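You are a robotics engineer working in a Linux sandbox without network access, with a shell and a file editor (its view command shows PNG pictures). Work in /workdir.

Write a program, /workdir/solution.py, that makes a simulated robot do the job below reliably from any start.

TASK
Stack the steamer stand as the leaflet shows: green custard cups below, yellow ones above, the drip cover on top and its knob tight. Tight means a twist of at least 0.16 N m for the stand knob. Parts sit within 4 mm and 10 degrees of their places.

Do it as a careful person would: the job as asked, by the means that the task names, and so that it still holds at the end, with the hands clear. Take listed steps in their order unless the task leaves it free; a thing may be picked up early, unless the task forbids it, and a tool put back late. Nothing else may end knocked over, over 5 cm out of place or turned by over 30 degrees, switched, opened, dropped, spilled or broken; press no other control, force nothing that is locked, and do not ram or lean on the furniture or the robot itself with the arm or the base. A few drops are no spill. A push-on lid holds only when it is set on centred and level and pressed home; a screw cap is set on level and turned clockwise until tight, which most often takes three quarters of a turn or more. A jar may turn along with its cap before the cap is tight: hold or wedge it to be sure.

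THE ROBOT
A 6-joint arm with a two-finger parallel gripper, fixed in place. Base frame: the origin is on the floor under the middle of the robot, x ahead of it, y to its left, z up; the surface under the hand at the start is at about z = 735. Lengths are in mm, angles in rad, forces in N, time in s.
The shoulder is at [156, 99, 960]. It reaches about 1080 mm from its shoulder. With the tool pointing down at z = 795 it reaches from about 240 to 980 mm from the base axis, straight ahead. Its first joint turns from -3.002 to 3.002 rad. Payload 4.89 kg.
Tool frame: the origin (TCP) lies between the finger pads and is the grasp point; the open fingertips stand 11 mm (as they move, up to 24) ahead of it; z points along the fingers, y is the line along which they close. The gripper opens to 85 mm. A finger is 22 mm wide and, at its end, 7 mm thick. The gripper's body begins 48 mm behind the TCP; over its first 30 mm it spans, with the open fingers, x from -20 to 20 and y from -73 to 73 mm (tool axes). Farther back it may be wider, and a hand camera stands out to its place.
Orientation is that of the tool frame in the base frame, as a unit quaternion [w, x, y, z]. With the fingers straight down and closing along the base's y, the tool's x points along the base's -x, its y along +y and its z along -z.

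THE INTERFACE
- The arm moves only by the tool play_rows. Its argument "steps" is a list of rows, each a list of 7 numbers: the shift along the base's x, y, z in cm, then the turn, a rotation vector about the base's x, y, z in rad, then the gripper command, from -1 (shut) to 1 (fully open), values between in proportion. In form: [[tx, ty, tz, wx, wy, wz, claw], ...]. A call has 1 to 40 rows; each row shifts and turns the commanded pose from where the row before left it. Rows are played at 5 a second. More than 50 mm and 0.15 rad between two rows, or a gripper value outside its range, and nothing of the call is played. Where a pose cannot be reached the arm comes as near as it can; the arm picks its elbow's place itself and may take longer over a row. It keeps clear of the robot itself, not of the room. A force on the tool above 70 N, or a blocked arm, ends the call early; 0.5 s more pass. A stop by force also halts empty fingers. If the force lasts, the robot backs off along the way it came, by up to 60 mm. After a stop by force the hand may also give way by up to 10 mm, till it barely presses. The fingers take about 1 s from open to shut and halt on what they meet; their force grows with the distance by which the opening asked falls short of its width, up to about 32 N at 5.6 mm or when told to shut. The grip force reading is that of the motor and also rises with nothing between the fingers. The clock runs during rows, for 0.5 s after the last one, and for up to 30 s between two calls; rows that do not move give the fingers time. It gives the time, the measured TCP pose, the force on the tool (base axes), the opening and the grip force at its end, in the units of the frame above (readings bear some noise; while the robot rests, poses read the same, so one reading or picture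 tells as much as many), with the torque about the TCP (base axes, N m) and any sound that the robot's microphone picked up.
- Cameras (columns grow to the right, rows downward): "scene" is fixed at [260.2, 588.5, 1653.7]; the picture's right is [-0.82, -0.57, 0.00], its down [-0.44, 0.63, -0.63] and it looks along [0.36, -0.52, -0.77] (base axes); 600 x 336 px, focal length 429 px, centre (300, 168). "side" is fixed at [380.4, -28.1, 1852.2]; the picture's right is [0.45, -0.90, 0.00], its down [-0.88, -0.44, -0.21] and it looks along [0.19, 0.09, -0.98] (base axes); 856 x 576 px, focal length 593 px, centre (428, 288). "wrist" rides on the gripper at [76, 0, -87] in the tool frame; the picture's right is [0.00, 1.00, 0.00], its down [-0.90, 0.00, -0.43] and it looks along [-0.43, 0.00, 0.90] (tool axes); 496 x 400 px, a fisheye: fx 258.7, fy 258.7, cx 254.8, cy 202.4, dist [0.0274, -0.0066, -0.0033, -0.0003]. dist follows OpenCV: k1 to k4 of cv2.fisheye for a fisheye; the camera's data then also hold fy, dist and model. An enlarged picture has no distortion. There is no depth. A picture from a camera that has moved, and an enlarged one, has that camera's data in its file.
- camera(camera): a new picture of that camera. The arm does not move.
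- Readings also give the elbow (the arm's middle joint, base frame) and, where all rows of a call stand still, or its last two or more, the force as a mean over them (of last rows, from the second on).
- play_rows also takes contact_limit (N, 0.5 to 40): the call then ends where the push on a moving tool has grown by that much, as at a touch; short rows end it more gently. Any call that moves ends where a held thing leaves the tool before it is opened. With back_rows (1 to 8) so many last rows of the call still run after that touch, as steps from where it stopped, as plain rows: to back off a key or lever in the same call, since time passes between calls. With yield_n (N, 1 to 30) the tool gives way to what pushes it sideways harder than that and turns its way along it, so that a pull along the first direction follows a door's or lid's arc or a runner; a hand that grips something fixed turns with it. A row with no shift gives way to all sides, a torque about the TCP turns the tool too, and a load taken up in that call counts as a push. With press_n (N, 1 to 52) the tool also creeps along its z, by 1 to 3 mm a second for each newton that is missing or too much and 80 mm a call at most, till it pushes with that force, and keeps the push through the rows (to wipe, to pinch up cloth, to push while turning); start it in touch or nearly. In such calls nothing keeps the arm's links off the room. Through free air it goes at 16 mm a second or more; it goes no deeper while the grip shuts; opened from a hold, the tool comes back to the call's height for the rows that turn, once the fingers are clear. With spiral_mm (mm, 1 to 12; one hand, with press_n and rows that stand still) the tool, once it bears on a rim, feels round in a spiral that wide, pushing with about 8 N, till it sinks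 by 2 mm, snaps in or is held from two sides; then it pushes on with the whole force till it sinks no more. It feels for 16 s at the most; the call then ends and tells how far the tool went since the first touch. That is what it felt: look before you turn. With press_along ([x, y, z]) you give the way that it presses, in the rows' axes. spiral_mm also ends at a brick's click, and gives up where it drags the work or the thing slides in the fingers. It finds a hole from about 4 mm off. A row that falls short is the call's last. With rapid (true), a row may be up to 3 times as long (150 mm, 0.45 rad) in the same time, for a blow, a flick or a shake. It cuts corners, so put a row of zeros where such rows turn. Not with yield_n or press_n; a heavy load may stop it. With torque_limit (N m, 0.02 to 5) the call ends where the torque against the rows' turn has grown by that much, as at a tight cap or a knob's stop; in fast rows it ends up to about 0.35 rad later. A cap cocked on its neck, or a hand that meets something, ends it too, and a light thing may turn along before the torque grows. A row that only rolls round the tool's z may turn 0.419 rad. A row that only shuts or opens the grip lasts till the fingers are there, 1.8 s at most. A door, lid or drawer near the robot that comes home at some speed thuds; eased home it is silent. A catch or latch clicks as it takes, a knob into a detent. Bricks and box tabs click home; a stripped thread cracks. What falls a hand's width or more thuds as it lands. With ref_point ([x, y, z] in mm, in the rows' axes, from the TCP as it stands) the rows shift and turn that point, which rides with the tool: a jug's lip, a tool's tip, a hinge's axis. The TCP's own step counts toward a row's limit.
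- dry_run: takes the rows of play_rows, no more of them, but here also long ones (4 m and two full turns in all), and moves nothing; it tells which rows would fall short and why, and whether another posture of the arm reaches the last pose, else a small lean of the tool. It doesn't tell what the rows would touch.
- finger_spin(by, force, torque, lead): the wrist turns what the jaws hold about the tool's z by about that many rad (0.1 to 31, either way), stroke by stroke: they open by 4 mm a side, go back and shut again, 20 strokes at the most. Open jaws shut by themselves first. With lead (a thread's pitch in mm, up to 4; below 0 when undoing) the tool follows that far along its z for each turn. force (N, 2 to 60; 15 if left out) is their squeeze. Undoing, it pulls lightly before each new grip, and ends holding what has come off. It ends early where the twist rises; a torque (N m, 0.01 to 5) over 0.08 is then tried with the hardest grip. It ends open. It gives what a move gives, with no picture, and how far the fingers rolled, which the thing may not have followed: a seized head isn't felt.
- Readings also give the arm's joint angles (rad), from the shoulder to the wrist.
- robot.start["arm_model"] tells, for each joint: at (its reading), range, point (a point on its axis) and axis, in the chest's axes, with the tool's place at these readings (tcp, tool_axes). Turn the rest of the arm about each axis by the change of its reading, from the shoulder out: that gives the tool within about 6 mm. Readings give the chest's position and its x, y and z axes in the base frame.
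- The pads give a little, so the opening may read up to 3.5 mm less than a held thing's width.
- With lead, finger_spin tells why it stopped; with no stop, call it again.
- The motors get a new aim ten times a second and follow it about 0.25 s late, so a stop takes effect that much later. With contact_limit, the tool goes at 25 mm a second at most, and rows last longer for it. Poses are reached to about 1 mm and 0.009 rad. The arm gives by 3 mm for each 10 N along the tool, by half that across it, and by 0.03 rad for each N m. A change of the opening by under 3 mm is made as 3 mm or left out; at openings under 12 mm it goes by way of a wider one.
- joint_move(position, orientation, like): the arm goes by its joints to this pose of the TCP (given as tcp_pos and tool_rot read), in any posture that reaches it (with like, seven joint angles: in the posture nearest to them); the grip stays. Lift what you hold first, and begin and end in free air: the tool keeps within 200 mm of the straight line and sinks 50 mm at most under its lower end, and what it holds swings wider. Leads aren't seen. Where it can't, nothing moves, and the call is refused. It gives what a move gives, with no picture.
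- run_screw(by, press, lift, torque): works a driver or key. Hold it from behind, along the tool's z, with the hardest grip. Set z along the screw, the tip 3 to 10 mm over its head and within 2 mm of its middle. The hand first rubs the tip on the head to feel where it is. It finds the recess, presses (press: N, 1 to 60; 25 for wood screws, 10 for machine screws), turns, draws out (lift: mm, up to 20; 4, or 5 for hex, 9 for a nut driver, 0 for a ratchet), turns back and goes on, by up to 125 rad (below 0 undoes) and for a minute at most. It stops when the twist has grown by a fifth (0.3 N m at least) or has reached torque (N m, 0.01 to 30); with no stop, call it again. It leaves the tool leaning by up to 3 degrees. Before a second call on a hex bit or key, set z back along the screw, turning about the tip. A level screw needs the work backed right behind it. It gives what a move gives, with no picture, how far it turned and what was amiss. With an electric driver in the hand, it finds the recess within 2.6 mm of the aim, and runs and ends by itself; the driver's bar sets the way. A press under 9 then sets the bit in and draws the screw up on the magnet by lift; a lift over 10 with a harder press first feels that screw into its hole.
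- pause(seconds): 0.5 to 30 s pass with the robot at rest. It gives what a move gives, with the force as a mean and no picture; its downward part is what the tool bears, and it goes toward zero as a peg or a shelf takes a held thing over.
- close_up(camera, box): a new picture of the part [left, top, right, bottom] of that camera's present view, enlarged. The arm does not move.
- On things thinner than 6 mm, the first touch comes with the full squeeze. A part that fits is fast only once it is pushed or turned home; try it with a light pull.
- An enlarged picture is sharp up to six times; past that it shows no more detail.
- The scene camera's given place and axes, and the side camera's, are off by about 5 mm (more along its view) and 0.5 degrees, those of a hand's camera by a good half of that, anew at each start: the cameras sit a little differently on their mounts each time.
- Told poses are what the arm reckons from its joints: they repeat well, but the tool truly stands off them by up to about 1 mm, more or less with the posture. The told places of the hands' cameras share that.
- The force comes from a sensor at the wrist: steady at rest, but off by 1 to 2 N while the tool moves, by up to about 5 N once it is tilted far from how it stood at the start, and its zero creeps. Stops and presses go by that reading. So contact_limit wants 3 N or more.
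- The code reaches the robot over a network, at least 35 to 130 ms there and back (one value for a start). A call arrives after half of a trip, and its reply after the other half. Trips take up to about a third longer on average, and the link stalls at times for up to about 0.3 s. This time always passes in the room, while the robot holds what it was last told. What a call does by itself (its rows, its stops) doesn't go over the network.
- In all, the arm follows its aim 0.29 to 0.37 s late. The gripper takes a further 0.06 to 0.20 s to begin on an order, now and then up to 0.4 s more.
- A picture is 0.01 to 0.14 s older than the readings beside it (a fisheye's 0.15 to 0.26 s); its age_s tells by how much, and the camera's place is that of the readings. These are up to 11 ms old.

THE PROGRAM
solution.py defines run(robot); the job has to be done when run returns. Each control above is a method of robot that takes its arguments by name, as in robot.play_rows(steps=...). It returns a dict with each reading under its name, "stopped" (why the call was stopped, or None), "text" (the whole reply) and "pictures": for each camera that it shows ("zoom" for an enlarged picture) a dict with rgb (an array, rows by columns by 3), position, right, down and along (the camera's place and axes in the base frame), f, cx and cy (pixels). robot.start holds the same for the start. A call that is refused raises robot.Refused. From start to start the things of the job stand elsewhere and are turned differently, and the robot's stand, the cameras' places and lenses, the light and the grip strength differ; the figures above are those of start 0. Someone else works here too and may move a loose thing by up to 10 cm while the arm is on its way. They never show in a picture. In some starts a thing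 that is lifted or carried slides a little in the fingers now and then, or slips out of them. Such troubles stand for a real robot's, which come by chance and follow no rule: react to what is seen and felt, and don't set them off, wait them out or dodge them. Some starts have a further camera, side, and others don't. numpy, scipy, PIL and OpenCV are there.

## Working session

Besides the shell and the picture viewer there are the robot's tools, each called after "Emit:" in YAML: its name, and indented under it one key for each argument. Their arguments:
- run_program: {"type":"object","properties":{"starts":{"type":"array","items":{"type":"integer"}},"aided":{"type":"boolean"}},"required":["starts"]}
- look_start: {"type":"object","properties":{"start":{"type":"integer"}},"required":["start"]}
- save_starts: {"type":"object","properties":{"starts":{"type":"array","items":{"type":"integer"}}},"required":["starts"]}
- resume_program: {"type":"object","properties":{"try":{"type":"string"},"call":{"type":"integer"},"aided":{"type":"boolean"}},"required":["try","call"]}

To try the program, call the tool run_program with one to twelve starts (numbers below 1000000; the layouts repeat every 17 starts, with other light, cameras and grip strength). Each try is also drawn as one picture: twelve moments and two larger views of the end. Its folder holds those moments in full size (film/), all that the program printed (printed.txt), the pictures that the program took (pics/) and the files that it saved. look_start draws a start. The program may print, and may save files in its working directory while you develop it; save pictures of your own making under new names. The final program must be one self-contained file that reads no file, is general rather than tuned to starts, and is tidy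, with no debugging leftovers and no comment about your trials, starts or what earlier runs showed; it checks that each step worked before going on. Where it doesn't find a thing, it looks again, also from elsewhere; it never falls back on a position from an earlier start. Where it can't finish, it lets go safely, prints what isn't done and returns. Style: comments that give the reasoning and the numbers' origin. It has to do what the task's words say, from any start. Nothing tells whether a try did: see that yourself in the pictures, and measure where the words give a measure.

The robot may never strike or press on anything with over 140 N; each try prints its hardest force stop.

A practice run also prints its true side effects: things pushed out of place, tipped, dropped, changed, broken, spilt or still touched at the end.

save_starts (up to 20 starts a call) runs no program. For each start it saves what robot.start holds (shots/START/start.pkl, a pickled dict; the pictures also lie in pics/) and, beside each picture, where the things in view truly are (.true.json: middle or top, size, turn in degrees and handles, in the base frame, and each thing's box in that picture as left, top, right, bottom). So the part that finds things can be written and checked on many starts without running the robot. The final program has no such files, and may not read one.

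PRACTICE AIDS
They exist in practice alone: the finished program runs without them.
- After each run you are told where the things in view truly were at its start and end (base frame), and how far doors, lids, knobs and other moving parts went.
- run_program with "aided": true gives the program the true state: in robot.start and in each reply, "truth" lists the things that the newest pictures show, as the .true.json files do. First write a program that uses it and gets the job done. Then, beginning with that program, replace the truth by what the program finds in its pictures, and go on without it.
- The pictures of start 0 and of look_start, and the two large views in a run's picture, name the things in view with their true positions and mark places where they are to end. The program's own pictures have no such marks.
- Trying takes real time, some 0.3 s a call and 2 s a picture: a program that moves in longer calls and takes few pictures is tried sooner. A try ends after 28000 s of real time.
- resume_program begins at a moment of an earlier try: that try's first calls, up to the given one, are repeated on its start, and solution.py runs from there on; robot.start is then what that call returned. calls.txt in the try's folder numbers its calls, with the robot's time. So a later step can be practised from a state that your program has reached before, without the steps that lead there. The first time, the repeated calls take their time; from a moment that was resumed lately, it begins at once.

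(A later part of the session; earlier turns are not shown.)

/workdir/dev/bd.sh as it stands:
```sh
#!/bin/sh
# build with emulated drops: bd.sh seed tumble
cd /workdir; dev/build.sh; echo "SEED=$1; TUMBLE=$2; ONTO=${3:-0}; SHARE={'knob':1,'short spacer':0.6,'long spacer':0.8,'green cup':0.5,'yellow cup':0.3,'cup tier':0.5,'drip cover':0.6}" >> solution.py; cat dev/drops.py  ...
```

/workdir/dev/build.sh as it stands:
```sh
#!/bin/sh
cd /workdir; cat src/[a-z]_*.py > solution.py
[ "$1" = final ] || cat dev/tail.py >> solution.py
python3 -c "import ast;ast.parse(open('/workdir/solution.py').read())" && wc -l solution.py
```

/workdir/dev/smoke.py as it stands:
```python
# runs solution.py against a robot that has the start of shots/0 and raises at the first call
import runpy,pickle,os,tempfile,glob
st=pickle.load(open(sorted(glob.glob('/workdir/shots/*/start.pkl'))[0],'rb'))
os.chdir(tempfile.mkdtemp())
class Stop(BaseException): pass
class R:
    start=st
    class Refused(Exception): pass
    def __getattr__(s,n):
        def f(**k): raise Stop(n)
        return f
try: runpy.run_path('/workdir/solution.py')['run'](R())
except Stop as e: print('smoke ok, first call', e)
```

```bash
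cd /workdir && cat src/b_vision.py
```

```text
# ---------------------------------------------------------------------------- pictures

WOOD = np.array([200.0, 140.0, 101.0])  # the table top under neutral light

# Mixes of red, green and blue that are higher on a part than on all that may lie behind it.
# The post's polished sides mirror the table, so they are darker than the steel round them.
CONTRAST = {"steel": (-0.4, 0, 1), "post": (0.2, 0, -1), "black": (-1, 0, 0),
            "red": (1, -1.6, 0), "yellow": (0, 1, -1.3), "green": (-0.6, 1, -0.4)}


def camera_pose(picture):
    axes = np.array([picture["right"], picture["down"], picture["along"]], float).T
    return pose_of(picture["position"], Rotation.from_matrix(axes).as_rotvec())


def project(lens, pose, points):
    """Pixels (column, row) of points in the base frame."""
    x, y, z = apply(inverse(pose), np.atleast_2d(points)).T
    if lens.get("model") == "fisheye":
        off = np.hypot(x, y) + 1e-9
        angle = np.minimum(np.arctan2(off, z), 1.4)
        scale = angle * np.polyval([*lens["dist"][::-1], 1], angle ** 2) / off
    else:
        scale = 1 / np.maximum(z, 1.0)
    return np.c_[lens["cx"] + lens["f"] * x * scale,
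                 lens["cy"] + lens.get("fy", lens["f"]) * y * scale] - 0.5


def white_balance(rgb):
    """Channel gains that bring the table, the main orange thing in view, to its own colour."""
    pixels = rgb.reshape(-1, 3).astype(float) + 1
    r, g, b = pixels.T
    wood = (r < 250) & (r > 70) & (g < 0.85 * r) & (g > 0.55 * r) & (b < 0.88 * g) & (b > 0.5 * g)
    if wood.mean() < 0.03:
        return np.ones(3)
    return WOOD / WOOD[1] / np.median(pixels[wood] / g[wood, None], axis=0)


class View:
    """A picture, the pose of its camera, and which of its pixels are hidden by known things."""

    def __init__(self, picture, pose, gains, tool=None):
        self.lens = picture
        # Clipped again after the gains, so that what is burnt out stays white.
        self.rgb = np.minimum(picture["rgb"] * np.float32(gains / min(gains)), 255)
        self.pose, self.tool = pose, tool
        self.hidden = np.zeros(self.rgb.shape[:2], np.uint8)
        if picture.get("model") == "fisheye":  # its corners are black
            v, u = np.indices(self.hidden.shape)
            self.hidden[np.hypot(u - picture["cx"], v - picture["cy"]) > 1.05 * picture["f"]] = 1

    def project(self, points, pose=None):
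        return project(self.lens, self.pose if pose is None else pose, points)

    def pixels_per_mm(self, point):
        return self.lens["f"] / np.linalg.norm(point - self.pose[:3, 3])

    def shows(self, pixels):
        rows, columns = self.hidden.shape
        u, v = np.round(pixels).astype(int).T
        inside = (u > 1) & (u < columns - 2) & (v > 1) & (v < rows - 2)
        return inside & (self.hidden[v.clip(0, rows - 1), u.clip(0, columns - 1)] == 0)

    def hide(self, points):
        """Mark the picture of a convex body as telling nothing."""
        hull = cv2.convexHull(np.round(self.project(points).clip(-9999, 9999)).astype(np.int32))
        cv2.fillConvexPoly(self.hidden, hull, 1)

    def hide_part(self, kind, pose, margin=1.0):
        for solid in kind.solids:
            self.hide(apply(pose, solid_points([(r + margin, z) for r, z in solid])))

    def hide_hand(self, opening):
        for low, high in finger_boxes(opening):
            self.hide(apply(self.tool, box_points(low, high, 15)))

    def colours(self):
        """Masks by material. Ratios of channels, taken against the wood's, ignore shade."""
        r, g, b = (cv2.GaussianBlur(self.rgb, (0, 0), 0.6) + 4).transpose(2, 0, 1)
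        greener = np.log(g / r) - np.log(WOOD[1] / WOOD[0])
        bluer = np.log(b / g) - np.log(WOOD[2] / WOOD[1])
        wood = (abs(greener + 0.02) < 0.21) & (abs(greener - 0.5 * bluer) < 0.2) & (bluer > -0.6)
        wood &= r > 0.4 * np.median(r[wood]) if wood.any() else False
        near_sum, near_count = (cv2.blur(np.float32(m), (51, 51)) for m in (r * wood, wood))
        light = (near_sum + 1.5) / (near_count + 0.01)  # of the wood nearby, else 150
        red = (greener < -0.42) & (bluer > -0.3)
        tinted = (greener - bluer > 0.25) & (greener > 0.05) & (r > 0.25 * light)
        black = (r < np.where(greener > 0.18, 0.7, 0.55) * light) & ~red & ~tinted
        return {"wood": wood & ~black & ~tinted, "black": black, "red": red,
                "green": tinted & (greener > 0.39), "yellow": tinted & (greener <= 0.39),
                "steel": (greener > 0.19) & (bluer > 0.15) & ~black & ~tinted}

    def plan(self, xs, ys, z):
        """The masks as they lie on a level plane, and "seen" for where that plane is in view."""
        x, y = np.meshgrid(xs, ys)
        pixels = self.project(np.c_[x.ravel(), y.ravel(), np.full(x.size, z)])
        eye = self.pose[:3, 3]
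        steep = np.hypot(x - eye[0], y - eye[1]) < 1.9 * (eye[2] - z)
        seen = self.shows(pixels).reshape(x.shape) & steep
        grid = pixels.reshape(*x.shape, 2).astype(np.float32)
        plan = {name: seen & (cv2.remap(np.float32(mask), grid, None, cv2.INTER_LINEAR) > 0.5)
                for name, mask in self.colours().items()}
        # Wood that is cut off from the table top is floor, other furniture or in a tier's hole.
        _, labels = cv2.connectedComponents(np.uint8(plan["wood"]))
        if labels.any():
            plan["wood"] = labels == 1 + np.bincount(labels.ravel())[1:].argmax()
        plan["hole"], plan["seen"] = (labels > 0) & ~plan["wood"], seen
        return plan


# ---------------------------------------------------------------------------- finding parts

CELL = 2.0  # mm to a cell of a plan


@dataclass(eq=False)
class Part:
    """A loose part on the table."""
    kind: Kind
    xy: np.ndarray
    yaw: float = 0.0
    slant: float = 0.0  # how slantwise it was seen, and so how rough its place is
    sure: bool = False  # whether a close-up has told its kind
    failures: int = 0
    seen: View = None   # the picture that it was found in


def share(mask, seen, kernel):
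    """At each cell: the share of `mask` in the kernel's seen cells, and the share that is seen."""
    kernel = np.float32(kernel) / kernel.sum()
    hits, known = (cv2.filter2D(np.float32(m), -1, kernel, borderType=cv2.BORDER_CONSTANT)
                   for m in (mask, seen))
    return hits / np.maximum(known, 1e-3), known


def annulus(inner, outer):
    span = np.arange(-int(outer / CELL) - 1, int(outer / CELL) + 2) * CELL
    distance = np.hypot(*np.meshgrid(span, span))
    return (distance >= inner) & (distance <= outer)


def plan_under(view, z):
    eye = view.pose[:3, 3]
    span = np.arange(-1.7, 1.7, CELL / (eye[2] - z)) * (eye[2] - z)
    return eye[0] + span, eye[1] + span, view.plan(eye[0] + span, eye[1] + span, z)


def rim_score(plan, radius):
    """At each cell: how well a circle round it has steel just inside and wood just outside."""
    inside, known = share(plan["steel"], plan["seen"], annulus(radius - 6, radius - 1))
    outside, _ = share(plan["wood"], plan["seen"], annulus(radius + 2, radius + 7))
    return inside * outside * (known > 0.7)


def find_discs(xs, ys, plan):
    """The foot, the cover and the tiers. The foot is smaller; a tier shows wood in its holes."""
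    scores = np.array([rim_score(plan, FOOT.radius), rim_score(plan, TIER.radius)])
    x, y = np.meshgrid(xs, ys)
    found = []
    while scores.max() > 0.62:
        large, row, column = np.unravel_index(scores.argmax(), scores.shape)
        xy = np.array([xs[column], ys[row]])
        distance = np.hypot(x - xy[0], y - xy[1])
        scores[:, distance < 100] = 0
        band = plan["seen"] & (abs(distance - HOLE_CIRCLE) < 12)
        holes = band & ~plan["steel"]
        if holes.sum() < 0.25 * band.sum():
            found.append(Part(COVER if large else FOOT, xy))
        elif large:
            # Four holes make a fourth harmonic round the hub; its phase is their turn.
            phase = np.angle(np.exp(4j * np.arctan2(y[holes] - xy[1], x[holes] - xy[0])).sum())
            found.append(Part(TIER, xy, phase / 4 + np.pi / 4))
    return found


def shadow_area(kind, slant):
    """Area of a small part's picture on the table, seen at this tangent from the vertical."""
    tall = kind.height * {KNOB: 0.6, GREEN: 0.7, YELLOW: 0.7}.get(kind, 1.0)
    blur = 0.8 if kind.colour == "black" else 1.05  # light spreads into what is dark
    return blur * (np.pi * kind.radius ** 2 + 2 * kind.radius * tall * slant)


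def patches_of(mask):
    """The convex hulls of a mask's patches. One that may be two cups comes also as halves."""
    mask = cv2.morphologyEx(np.uint8(mask), cv2.MORPH_OPEN, np.ones((3, 3), np.uint8))
    for contour in cv2.findContours(mask, cv2.RETR_LIST, cv2.CHAIN_APPROX_NONE)[0]:
        hull = cv2.convexHull(contour)
        cups = cv2.contourArea(hull) * CELL ** 2 / (np.pi * GREEN.radius ** 2)
        if 0.08 < cups < 4:
            patch = cv2.fillConvexPoly(np.zeros_like(mask), hull, 1) > 0
            yield patch
            if cups > 1.9:
                cells = np.argwhere(patch) - np.argwhere(patch).mean(0)
                half = patch.copy()
                half[patch] = cells @ np.linalg.svd(cells, full_matrices=False)[2][0] > 0
                yield from (half, patch & ~half)


def kinds_by_colour(plan, patch):
    part = {name: plan[name][patch].mean() for name in ("black", "red", "green", "yellow")}
    if part["red"] > 0.3:
        return [LONG]
    if part["black"] > 0.5:
        return [SHORT, KNOB]
    if part["green"] + part["yellow"] > 0.1:
        return [GREEN if part["green"] > 0.03 else YELLOW]
    return []


def find_small(xs, ys, plan, eye, z):
    """Cups, spacers and the knob: patches of their size and colour, with ground round them."""
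    guesses, found = [], []
    strange = plan["seen"] & ~plan["ground"]
    # Whole patches are preferred, as glare may bleach a cup's middle; a part that touches
    # something else in the picture still stands out by its own colour.
    for mask in (strange, plan["black"], plan["red"], plan["green"], plan["yellow"]):
        for patch in patches_of(mask):
            near, far = (cv2.dilate(np.uint8(patch), np.ones((n, n), np.uint8)) > 0 for n in (5, 11))
            if (plan["seen"][near].mean() < 0.97 or strange[patch].mean() < 0.75
                    or plan["ground"][far & ~near].mean() < 0.55):
                continue
            rows, columns = np.nonzero(patch)
            offset = np.array([xs[columns].mean(), ys[rows].mean()]) - eye[:2]
            slant = np.linalg.norm(offset) / (eye[2] - z)
            for kind in kinds_by_colour(plan, patch):
                shrink = 1 - 0.6 * kind.height / (eye[2] - z)
                misfit = abs(np.log(len(rows) * (CELL * shrink) ** 2 / shadow_area(kind, slant)))
                if misfit < (0.5 if kind.colour == "black" else 0.75):  # it may have fallen over
                    guesses.append((misfit + 0.2 * (mask is not strange),
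                                    Part(kind, eye[:2] + offset * shrink, slant=slant)))
    for _, part in sorted(guesses, key=lambda guess: guess[0]):
        if all(apart(part.xy, other.xy) > other.kind.radius + 6 for other in found):
            found.append(part)
    return found


def find_parts(view, table):
    """All loose parts that a picture shows, and the plan that they were found in."""
    xs, ys, plan = plan_under(view, table)
    eye = view.pose[:3, 3]
    discs = find_discs(xs, ys, plan)
    plan["ground"] = plan["wood"].copy()  # and the discs, as a part may have dropped onto one
    for disc in discs:
        on_disc = np.hypot(*np.meshgrid(xs - disc.xy[0], ys - disc.xy[1])) < disc.kind.radius + 4
        plan["ground"] |= on_disc & (plan["steel"] | plan["hole"])
        offset, rim = disc.xy - eye[:2], disc.kind.solids[0][1][1]
        disc.slant = np.linalg.norm(offset) / (eye[2] - table)
        disc.xy = disc.xy - offset * rim / (eye[2] - table)  # the rim lies over the table
    found = discs + find_small(xs, ys, plan, eye, table)
    return [part for part in found if part.slant < 1.3], (xs, ys, plan)


def find_leaflet(xs, ys, wood, seen, table):
    """Pose of the leaflet's lower edge (x along it, y to the back), or None.

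    It is a straight edge of the leaflet's length with wood before it and at both its ends,
    which tells it from the wall and from the edges of the table."""
    cell = xs[1] - xs[0]
    span = np.arange(-int(250 / cell), int(250 / cell) + 1) * cell
    x, y = np.meshgrid(span, span)
    best, pose = 0.2, None
    for yaw in np.radians(np.arange(0, 360, 3.0)):
        along, back = x * np.cos(yaw) + y * np.sin(yaw), y * np.cos(yaw) - x * np.sin(yaw)
        edge = abs(along) < LEAFLET_HALF - 5
        score = share(seen & ~wood, np.ones_like(seen), edge & (back > 2) & (back < 25))[0]
        score *= share(wood, seen, edge & (back < -2) & (back > -25))[0]
        for side in (-1, 1):
            end = (abs(side * along - LEAFLET_HALF - 17) < 12) & (back > 0) & (back < 30)
            score *= share(wood, seen, end)[0]
        if score.max() > best:
            row, column = np.unravel_index(score.argmax(), score.shape)
            best, pose = score.max(), upright((xs[column], ys[row]), table, yaw)
    return pose


# ---------------------------------------------------------------------------- fitting outlines
# An edge model gives points on a part (own frame) and, in the picture, the normals that
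# lead from the part's own colour outward.

def normals_of(view, pose, points, tangents, outward):
    pixels = view.project(apply(pose, points))
    along, out = (view.project(apply(pose, points + 0.01 * d)) - pixels for d in (tangents, outward))
    normals = np.c_[along[:, 1], -along[:, 0]] / (np.linalg.norm(along, axis=1)[:, None] + 1e-12)
    return normals * np.sign((normals * out).sum(1))[:, None]


def disc_edges(view, kind, pose):
    """Rims of the upper faces. The walls below them mirror the wood and don't count."""
    circles = [((0, 0), kind.radius, kind.solids[0][1][1], 120, 1)]
    if kind is COVER:
        circles.append(((0, 0), 6.3, 28.8, 20, -1))
    if kind is TIER:
        for a in np.arange(4) * np.pi / 2:
            circles.append((HOLE_CIRCLE * heading(a + np.pi / 4), HOLE_RADIUS, 3, 32, -1))
            circles += [(r * heading(a), 2.4, 3, 6, -1) for r in (28, 42, 56, 70)]  # steam holes
    points = np.vstack([ring(r, z, n, centre) for centre, r, z, n, _ in circles])
    outward = np.vstack([ring(sign, 0, n) for _, _, _, n, sign in circles])
    return points, normals_of(view, pose, points, np.cross(outward, (0, 0, 1)), outward)


def post_edges(view, kind, pose):
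    """The border of those sides of the post that face the camera."""
    eye = apply(inverse(pose), view.pose[:3, 3])
    up = np.array([0.0, 0.0, 1.0])
    edges = []
    for face in ring(1, 0, 4):
        if eye @ face <= POST_HALF:
            continue
        across = np.cross(up, face)
        edges += [(POST_HALF * face + s * across + SHOULDER * up, across, up)
                  for s in np.linspace(-3.5, 3.5, 24)]
        for side in (across, -across):
            if eye @ side <= POST_HALF:
                edges += [(POST_HALF * (face + side) + z * up, up, side)
                          for z in np.linspace(105, SHOULDER - 1, 24)]
    points, tangents, outward = np.array(edges).reshape(-1, 3, 3).transpose(1, 0, 2)
    return points, normals_of(view, pose, points, tangents, outward)


def outline_edges(view, kind, pose):
    """The silhouette of a turned part: its pieces' hulls, where no other piece covers them."""
    pieces = []
    for solid in kind.solids:
        points = solid_points(solid, 96)
        pixels = np.float32(view.project(apply(pose, points)))
        order = cv2.convexHull(pixels, returnPoints=False)[:, 0]
        pieces.append((points[order], pixels[order]))
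    all_points, all_normals = [], []
    for points, pixels in pieces:
        closed, steps = np.vstack([points, points[:1]]), np.roll(pixels, -1, 0) - pixels
        way = np.r_[0, np.cumsum(np.linalg.norm(steps, axis=1))]
        at = np.linspace(0, way[-1], 120, endpoint=False)
        samples = np.array([np.interp(at, way, c) for c in closed.T]).T
        tangents = steps[np.searchsorted(way, at, "right") - 1]
        normals = np.c_[tangents[:, 1], -tangents[:, 0]] / np.linalg.norm(tangents, axis=1)[:, None]
        seen_at = view.project(apply(pose, samples))
        normals *= np.sign(((seen_at - pixels.mean(0)) * normals).sum(1))[:, None]
        free = [all(other is pixels or cv2.pointPolygonTest(other, tuple(p), True) < -1
                    for _, other in pieces) for p in seen_at]
        if kind in CUPS and tilt_of(pose) > 2.7:  # the wall of one on its head mirrors the table
            free &= samples[:, 2] < CUP_SHOULDER + 1
        all_points.append(samples[free])
        all_normals.append(normals[free])
    return np.vstack(all_points), np.vstack(all_normals)


@dataclass
class Fit:
    pose: np.ndarray
    quality: float       # share of the outline in view that lies on an edge
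    points: np.ndarray   # these are the points that do, with their edges and normals
    edges: np.ndarray
    normals: np.ndarray

    def good(self, least=0.55):
        return self.quality > least and len(self.points) >= 25


def search_edges(view, image, pixels, normals, span):
    """The steepest fall of the image along each normal, within `span` pixels."""
    steps = np.arange(-span - 3, span + 3.1, 0.5)
    line = pixels[:, None] + steps[None, :, None] * normals[:, None]
    profile = map_coordinates(image, [line[..., 1], line[..., 0]], order=1, mode="nearest")
    blur = max(2.0, span / 5)
    fall = -gaussian_filter1d(profile, blur, axis=1, order=1) * blur * 2.5  # height of a step
    fall *= view.shows(line.reshape(-1, 2)).reshape(fall.shape)
    peak = fall[:, 5:-5].argmax(1) + 5
    before, top, after = (fall[np.arange(len(pixels)), peak + k] for k in (-1, 0, 1))
    shift = ((before - after) / np.minimum(before - 2 * top + after, -1e-9)).clip(-1, 1)
    return pixels + (steps[peak] + 0.25 * shift)[:, None] * normals, top > 7  # over the grain


def fit_pose(view, kind, start, spread, search=4.0, frame=None):
    """Fit a part's outline to the picture, beginning at the pose `start`.

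    `spread` tells how far the pose may be off: three shifts and three turns, along and about
    the axes of `frame` (by default the base's, through the part). Edges are sought up to
    `search` mm away at first, and ever nearer as the fit settles."""
    model = disc_edges if kind in DISCS else post_edges if kind is POST else outline_edges
    image = cv2.GaussianBlur(view.rgb @ np.float32(CONTRAST[kind.colour]), (0, 0), 0.8)
    frame = pose_of(start[:3, 3]) if frame is None else frame
    spread = np.maximum(spread, 1e-6)
    local = inverse(frame) @ start
    scale = view.pixels_per_mm(apply(start, (0, 0, SHOULDER if kind is POST else 10)))
    near = max(1.3 if kind is KNOB else 0.35, 0.8 / scale)  # the knob's lobes swing by 1 mm

    def posed(x):
        return frame @ pose_of(x[:3] * spread[:3], x[3:] * spread[3:]) @ local

    x = np.zeros(6)
    for span in np.geomspace(max(search, 2 * near), 2 * near, 6):
        points, normals = model(view, kind, posed(x))
        pixels = view.project(apply(posed(x), points))
        shown = view.shows(pixels)
        if shown.sum() < 12:
            return Fit(start, 0.0, points[:0], pixels[:0], normals[:0])
        edges, found = search_edges(view, image, pixels[shown], normals[shown], span * scale)
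        points, normals, edges = points[shown][found], normals[shown][found], edges[found]

        def misses(x):
            return ((view.project(apply(posed(x), points)) - edges) * normals).sum(1) / scale

        # Neighbouring edge points err alike, so all together count as 20 good to 0.1 mm.
        trust = 20 / 0.1 ** 2 / shown.sum()
        slopes = np.array([misses(x + 1e-3 * d) - misses(x) for d in np.eye(6)]).T / 1e-3
        for _ in range(5):
            miss = misses(x)
            weighted = slopes.T * trust / (1 + (miss / (0.3 * span)) ** 2) ** 2
            x = x - np.linalg.solve(weighted @ slopes + np.eye(6), weighted @ miss + x)
    on = abs(misses(x)) < near
    return Fit(posed(x), on.sum() / shown.sum(), points[on], edges[on], normals[on])


def fit_standing(view, kind, rough):
    fit = fit_pose(view, kind, rough, (6, 6, 0.7, 0, 0, 0.1 * (kind is TIER)), 8)
    # An outline of the wrong size fits too, but only over the table or sunk into it.
    return [(fit.quality, fit)] if abs(fit.pose[2, 3] - rough[2, 3]) < 2 else []


def fit_fallen(view, kind, rough):
    """A part that was dropped may lie any way up, on the table or on something else."""
    table, turns, fits = rough[2, 3], [(0, 0)], []
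    if kind not in DISCS:  # on its head, on its side, or propped on its two rims
        turns += [(0, np.pi), *product(np.arange(12) * np.pi / 6, (np.pi / 2, 1.2))]
    for (top, tilt), (height, leeway) in product(turns, ((0, 0.7), (8, 8))):
        pose = rough @ upright((0, 0), 0, top) @ pose_of(turn=(0, tilt, 0))
        pose = rested(kind, pose, rough[:2, 3], table + height) @ pose
        rock = 0 if tilt == np.pi and not height else 0.15
        fit = fit_pose(view, kind, pose, (6, 6, leeway, rock, rock, 0.25), 10,
                       pose_of(middle_of(kind, pose)))
        over = bottom_of(kind, fit.pose) - table
        if -2 < over < 35:  # more freedom always fits better, so it has a price
            fits.append((fit.quality - 0.1 * (over > 2) - 0.05 * (rock > 0), fit))
    return fits


def fit_held(view, kind, held):
    """Between the pads a part may slide down by several mm, and roll a little as it does."""
    spread = (0.4, 0.3, 3, 0, 0, 0.05 * (kind is TIER))
    fits = [fit_pose(view, kind, view.tool @ raised(held, slide), spread, 3, view.tool)
            for slide in (0, 4, 8)]
    return max(fits, key=lambda fit: fit.quality)


def cup_kind(view, pose):
    """By the edge that is uppermost, which glare doesn't bleach: the ratio of green to red
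    is 1.25 on a green cup and 0.75 on a yellow one."""
    points = apply(pose, np.vstack([ring(22, 29.5, 60), ring(19, 1, 60)]))
    pixels = view.project(points[points[:, 2].argsort()[-60:]])
    u, v = np.round(pixels[view.shows(pixels)]).astype(int).T
    return GREEN if np.median(view.rgb[v, u, 1] - view.rgb[v, u, 0]) > 0 else YELLOW


def identify(view, guess, rough):
    """The kind of a loose part, its fit, and whether it stands on the table; or None."""
    for fitter in (fit_standing, fit_fallen):
        # A cup's wall, a third of its outline, may mirror the table and show no edge.
        found = [(score, kind, fit) for kind in (guess, LOOK_ALIKE.get(guess)) if kind
                 for score, fit in fitter(view, kind, rough)
                 if (fit.good() and cup_kind(view, fit.pose) is kind if kind in CUPS
                     else fit.good(0.75))]
        if found:
            _, kind, fit = max(found, key=lambda entry: entry[0])
            return kind, fit, fitter is fit_standing
    return None


def fit_post(view, foot):
    """The post, whose place is known from the foot and whose turn is tried all round."""
    fits = [fit_pose(view, POST, upright(foot[:2, 3], foot[2, 3], yaw),
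                     (0.7, 0.7, 0.5, 0, 0, 0.2), 1.5) for yaw in np.radians(np.arange(0, 90, 10))]
    return max(fits, key=lambda fit: fit.quality)


def solve_mount(shots, table):
    """Correction of the hand camera's told pose, from one tier seen with several turns of the hand.

    An error of the mount turns with the hand while the tier stays, which tells the two apart."""
    first = shots[0][1].pose
    tier = upright(first[:2, 3], table, yaw_of(first))
    # Mount: as the robot's data sheet has it. Tier: flat on the table, whose height is known.
    spread = np.array([3, 3, 3, 0.006, 0.006, 0.006, 10, 10, 0.2, 0.003, 0.003, 0.1])

    def misses(x):
        mount, shift = (pose_of(v[:3], v[3:]) for v in np.split(x * spread, 2))
        parts = [x]
        for view, fit in shots:
            pixels = view.project(apply(tier @ shift, fit.points), view.pose @ mount)
            miss = ((pixels - fit.edges) * fit.normals).sum(1) / view.pixels_per_mm(tier[:3, 3])
            parts.append(miss / 0.1 * np.sqrt(20 / len(miss)))
        return np.concatenate(parts)

    result = least_squares(misses, np.zeros(12))
    x = result.x * spread
    error = np.sqrt(np.sum(result.fun[12:] ** 2) / (20 * len(shots))) * 0.1
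    return pose_of(x[:3], x[3:6]), error
```

```bash
cd /workdir && cp -r src src_016 && dev/bd.sh 3 1.0 0.2 && python3 dev/smoke.py 2>&1 | tail -5; cat dev/drops.py; cat dev/tail.py
```

```text
1672 solution.py
smoke ok, first call play_rows

# emulated drops (development only)
_R = [None]; _DROPPED = set(); _check = Job.pick_up
def _pick(s, kind):
    r = _check(s, kind)
    if _R[0] is None: _R[0] = np.random.default_rng(int(abs(s.arm.robot.start['pictures']['scene']['position'][0]) * 10) + SEED)
    R, n = _R[0], len(s.world.stack)
    if r is None and n not in _DROPPED and R.random() < SHARE.get(kind.name, 0.4):
        _DROPPED.add(n); arm = s.arm; here = arm.pose[:2, 3]
        lean = 0 if kind in DISCS else R.uniform(-0.8, 0.6) * TUMBLE
        way = s.post - here; aim = 'way'
        goal = here + way / np.linalg.norm(way) * max(20, min(R.uniform(20, 160), np.linalg.norm(way) - (190 if kind in DISCS else 125)))
        others = [p for p in s.world.loose if apart(p.xy, here) < 300 and apart(p.xy, s.post) > 200 and 400 < apart(p.xy, arm.centre) < 820 and (p.kind in DISCS) != (kind in DISCS)]
        if others and R.random() < ONTO:
            p = others[R.integers(len(others))]; goal = p.xy + heading(R.uniform(0, 6.3)) * R.uniform(35, 70); aim = 'onto ' + p.kind.name; lean *= 0.5
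        way = (goal - here) / apart(goal, here)
        for l in (lean, lean / 2, 0):
            pose = pose_of((*(goal - 20 * way - here), 15 * (l != 0))) @ arm.pose @ pose_of(turn=(0, -l, 0))
            if s.gap(pose, s.body()) > 8 and s.gap(pose_of((*(60 * way), 0)) @ pose, s.body()) > 8: break
        else: return r
        s.travel(pose)
        o = (kind.width + 5) / 42.5 - 1
        rows = [[way[0] * 2, way[1] * 2, 0, 0, 0, 0, o]] * 3 + [[0] * 6 + [o]] * 2
        arm.reading = arm.robot.play_rows(steps=[[float(x) for x in row] for row in rows]); arm.grip(kind.width - SQUEEZE)
        _log('!! DROPPED', kind.name, 'lean %.1f' % l, aim)
        raise Trouble('drop')
    return r
Job.pick_up = _pick
import builtins as _b
def print(*a, **k):
    if not k and 'anew' in str(a[0]): _log(*a)
    else: _b.print(*a, **k)


# ======== development logging (not part of the final program) ========
import pickle as _pk, time as _tm, sys as _sys, traceback as _tb
_LOG = open('log.txt', 'w'); _N = [0, 0]; _T0 = _tm.time(); _JOB = [None]; _TRUTH = [None]
def _log(*a):
    print(*a, file=_LOG); _LOG.flush()
def _f(x, n=1): return np.round(np.asarray(x, float), n).tolist()
class _Proxy:
    def __init__(s, r): s.r = r; s.start = r.start; s.Refused = r.Refused
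    def __getattr__(s, name):
        def call(**k):
            t = _tm.time(); r = getattr(s.r, name)(**k); _N[0] += 1
            if 'tcp_pos' in r:
                extra = [l for l in r['text'].split('\n') if not any(l.startswith(p) for p in ('time_s', 'tcp_pos', 'tool_rot', 'ft_force', 'moment', 'opening', 'finger_force', 'joint angles', 'elbow', 'chest', 'mean force', 'truth', 'joints allow'))]
                _log('  #%d' % _N[0], name, len(k.get('steps', [])), {a: b for a, b in k.items() if a != 'steps'} or '', 't=%.0f' % r['time_s'], r['tcp_pos'], 'F', r['ft_force'], 'M', r['moment'], 'op', r['opening'], r['finger_force'], 'j6', r['joint angles'][-1], '(%.0fs)' % (_tm.time() - t), ' | '.join(extra)[:300])
            else:
                _N[1] += 1; p = list(r['pictures'].values())[0]
                _pk.dump(dict(pic=dict(p), truth=r.get('truth'), opening=_JOB[0].arm.opening, mount=_JOB[0].eye.mount, gains=_JOB[0].eye.gains, told=_JOB[0].eye.told, held=_JOB[0].held and (_JOB[0].held[0].name, _JOB[0].held[1])), open('p%03d.pkl' % _N[0], 'wb'))
                _log('  #%d' % _N[0], name, k)
            if r.get('truth'): _TRUTH[0] = r['truth']
            return r
        return call
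def _tr(kind, pose):
    if not _TRUTH[0]: return ''
    t = min(_TRUTH[0], key=lambda t: np.linalg.norm(apply(pose, (0, 0, kind.height / 2)) - t['centre']))
    return 'TRUE %s %s yaw %s tilt %s z %s' % (t['name'][:12], t['centre'], t['yaw'], t['tilt'], t['foot_top_z'])
_fit_pose = fit_pose
def fit_pose(view, kind, start, *a, **k):
    f = _fit_pose(view, kind, start, *a, **k)
    if _sys._getframe(1).f_code.co_name in ('<listcomp>', 'fit_post', 'fit_fallen', 'fit_held'): return f
    return _note(view, kind, start, f, _sys._getframe(1).f_code.co_name)
_identify = identify
def identify(view, kind, rough):
    r = _identify(view, kind, rough)
    if r and not r[2]: _note(view, r[0], rough, r[1], 'FALLEN')
    return r
_fit_held = fit_held
def fit_held(view, kind, held): return _note(view, kind, view.tool @ held, _fit_held(view, kind, held), 'check_hold')
def _note(view, kind, start, f, who):
    d = view.tool[:3, :3].T @ (f.pose[:3, 3] - start[:3, 3])
    _log('    fit', who, kind.name, 'q=%.2f n=%d' % (f.quality, len(f.points)), _f(f.pose[:3, 3] if who != 'FALLEN' else apply(f.pose, (0, 0, kind.height / 2))), 'yaw %.1f tilt %.1f' % (np.degrees(yaw_of(f.pose)), np.degrees(tilt_of(f.pose))), 'd_tool', _f(d), _f(np.degrees(view.tool[:3, :3].T @ turn_between(start, f.pose))), _tr(kind, f.pose))
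    o = view.rgb[..., ::-1].clip(0, 255).astype(np.uint8).copy(); o[view.hidden > 0] = o[view.hidden > 0] // 4 * 3 + np.uint8([50, 0, 50])
    for p in view.project(apply(f.pose, f.points)) if len(f.points) else []: cv2.circle(o, tuple(np.round(p * 8).astype(int)), 12, (255, 0, 0), -1, cv2.LINE_AA, 3)
    cv2.imwrite('f%03d.jpg' % _N[0], o)
    return f
def _wrap(cls, name, show=None):
    fn = getattr(cls, name) if cls else globals()[name]
    def w(*a, **k):
        if cls and not show: _log('>', name, *[getattr(x, 'name', None) or getattr(getattr(x, 'kind', None), 'name', None) or (_f(x) if np.size(x) < 4 else '') for x in a[1:] if not callable(x)])
        try: r = fn(*a, **k)
        except Trouble as e:
            if not getattr(e, 'logged', 0): _log('!! TROUBLE in', name, e); e.logged = 1
            raise
        if show: _log('    =', name, show(a, r))
        return r
    setattr(cls, name, w) if cls else globals().__setitem__(name, w)
for _n in [n for n in vars(Job) if callable(getattr(Job, n)) and n != 'post' and n not in ('__init__', 'body', 'gap', 'route', 'travel', 'pose_for', 'over', 'stand_view', 'underside', 'grips', 'take_deck', 'standing_grasps', 'fallen_grasps', 'insist', 'fit_deck', 'empty_hand', 'twist_toward_post')]: _wrap(Job, _n)
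_wrap(Job, 'plan_grasp', lambda a, r: (_f(a[0].arm.to_polar(r[0]), 2), 'later', _f(r[2], 2)))
_wrap(Job, 'travel', lambda a, r: _f(a[0].arm.to_polar(a[1]), 2))
_wrap(World, 'take_in', lambda a, r: '%d: ' % len(a[0].loose) + ' '.join('%s%s(%.0f,%.0f)' % ('*' * (p.seen is a[0].newest), ''.join(w[0] for w in p.kind.name.split()), *p.xy) for p in sorted(a[0].loose, key=lambda p: p.kind.name)))
_wrap(None, 'find_leaflet', lambda a, r: None if r is None else (_f(r[:3, 3]), round(np.degrees(yaw_of(r)))))
_wrap(None, 'solve_mount', lambda a, r: (_f(r[0][:3, 3], 2), _f(r[1], 2), 'table', a[1]))
_wrap(None, 'fit_post', lambda a, r: ('q=%.2f' % r.quality, _f(r.pose[:3, 3] - a[1][:3, 3]), 'yaw %.1f' % np.degrees(yaw_of(r.pose)), _tr(FOOT, a[1])))
_init = Job.__init__
def _ini(s, robot): _init(s, robot); _JOB[0] = s
Job.__init__ = _ini
_step = Job.step
def _stp(s, *a):
    _log('== STEP', len(s.world.stack), 'call', _N[0], 'real %.0f' % (_tm.time() - _T0))
    _pk.dump(dict(mount=s.eye.mount, gains=s.eye.gains, told=s.eye.told, table=s.world.table, stand=s.world.stand), open('state%03d.pkl' % _N[0], 'wb'))
    return _step(s, *a)
Job.step = _stp
_run = run
def run(robot):
    try: _run(_Proxy(robot))
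    except Exception:
        _log(_tb.format_exc()); print(_tb.format_exc()[-200:])
    _log('END real %.0f' % (_tm.time() - _T0))
```

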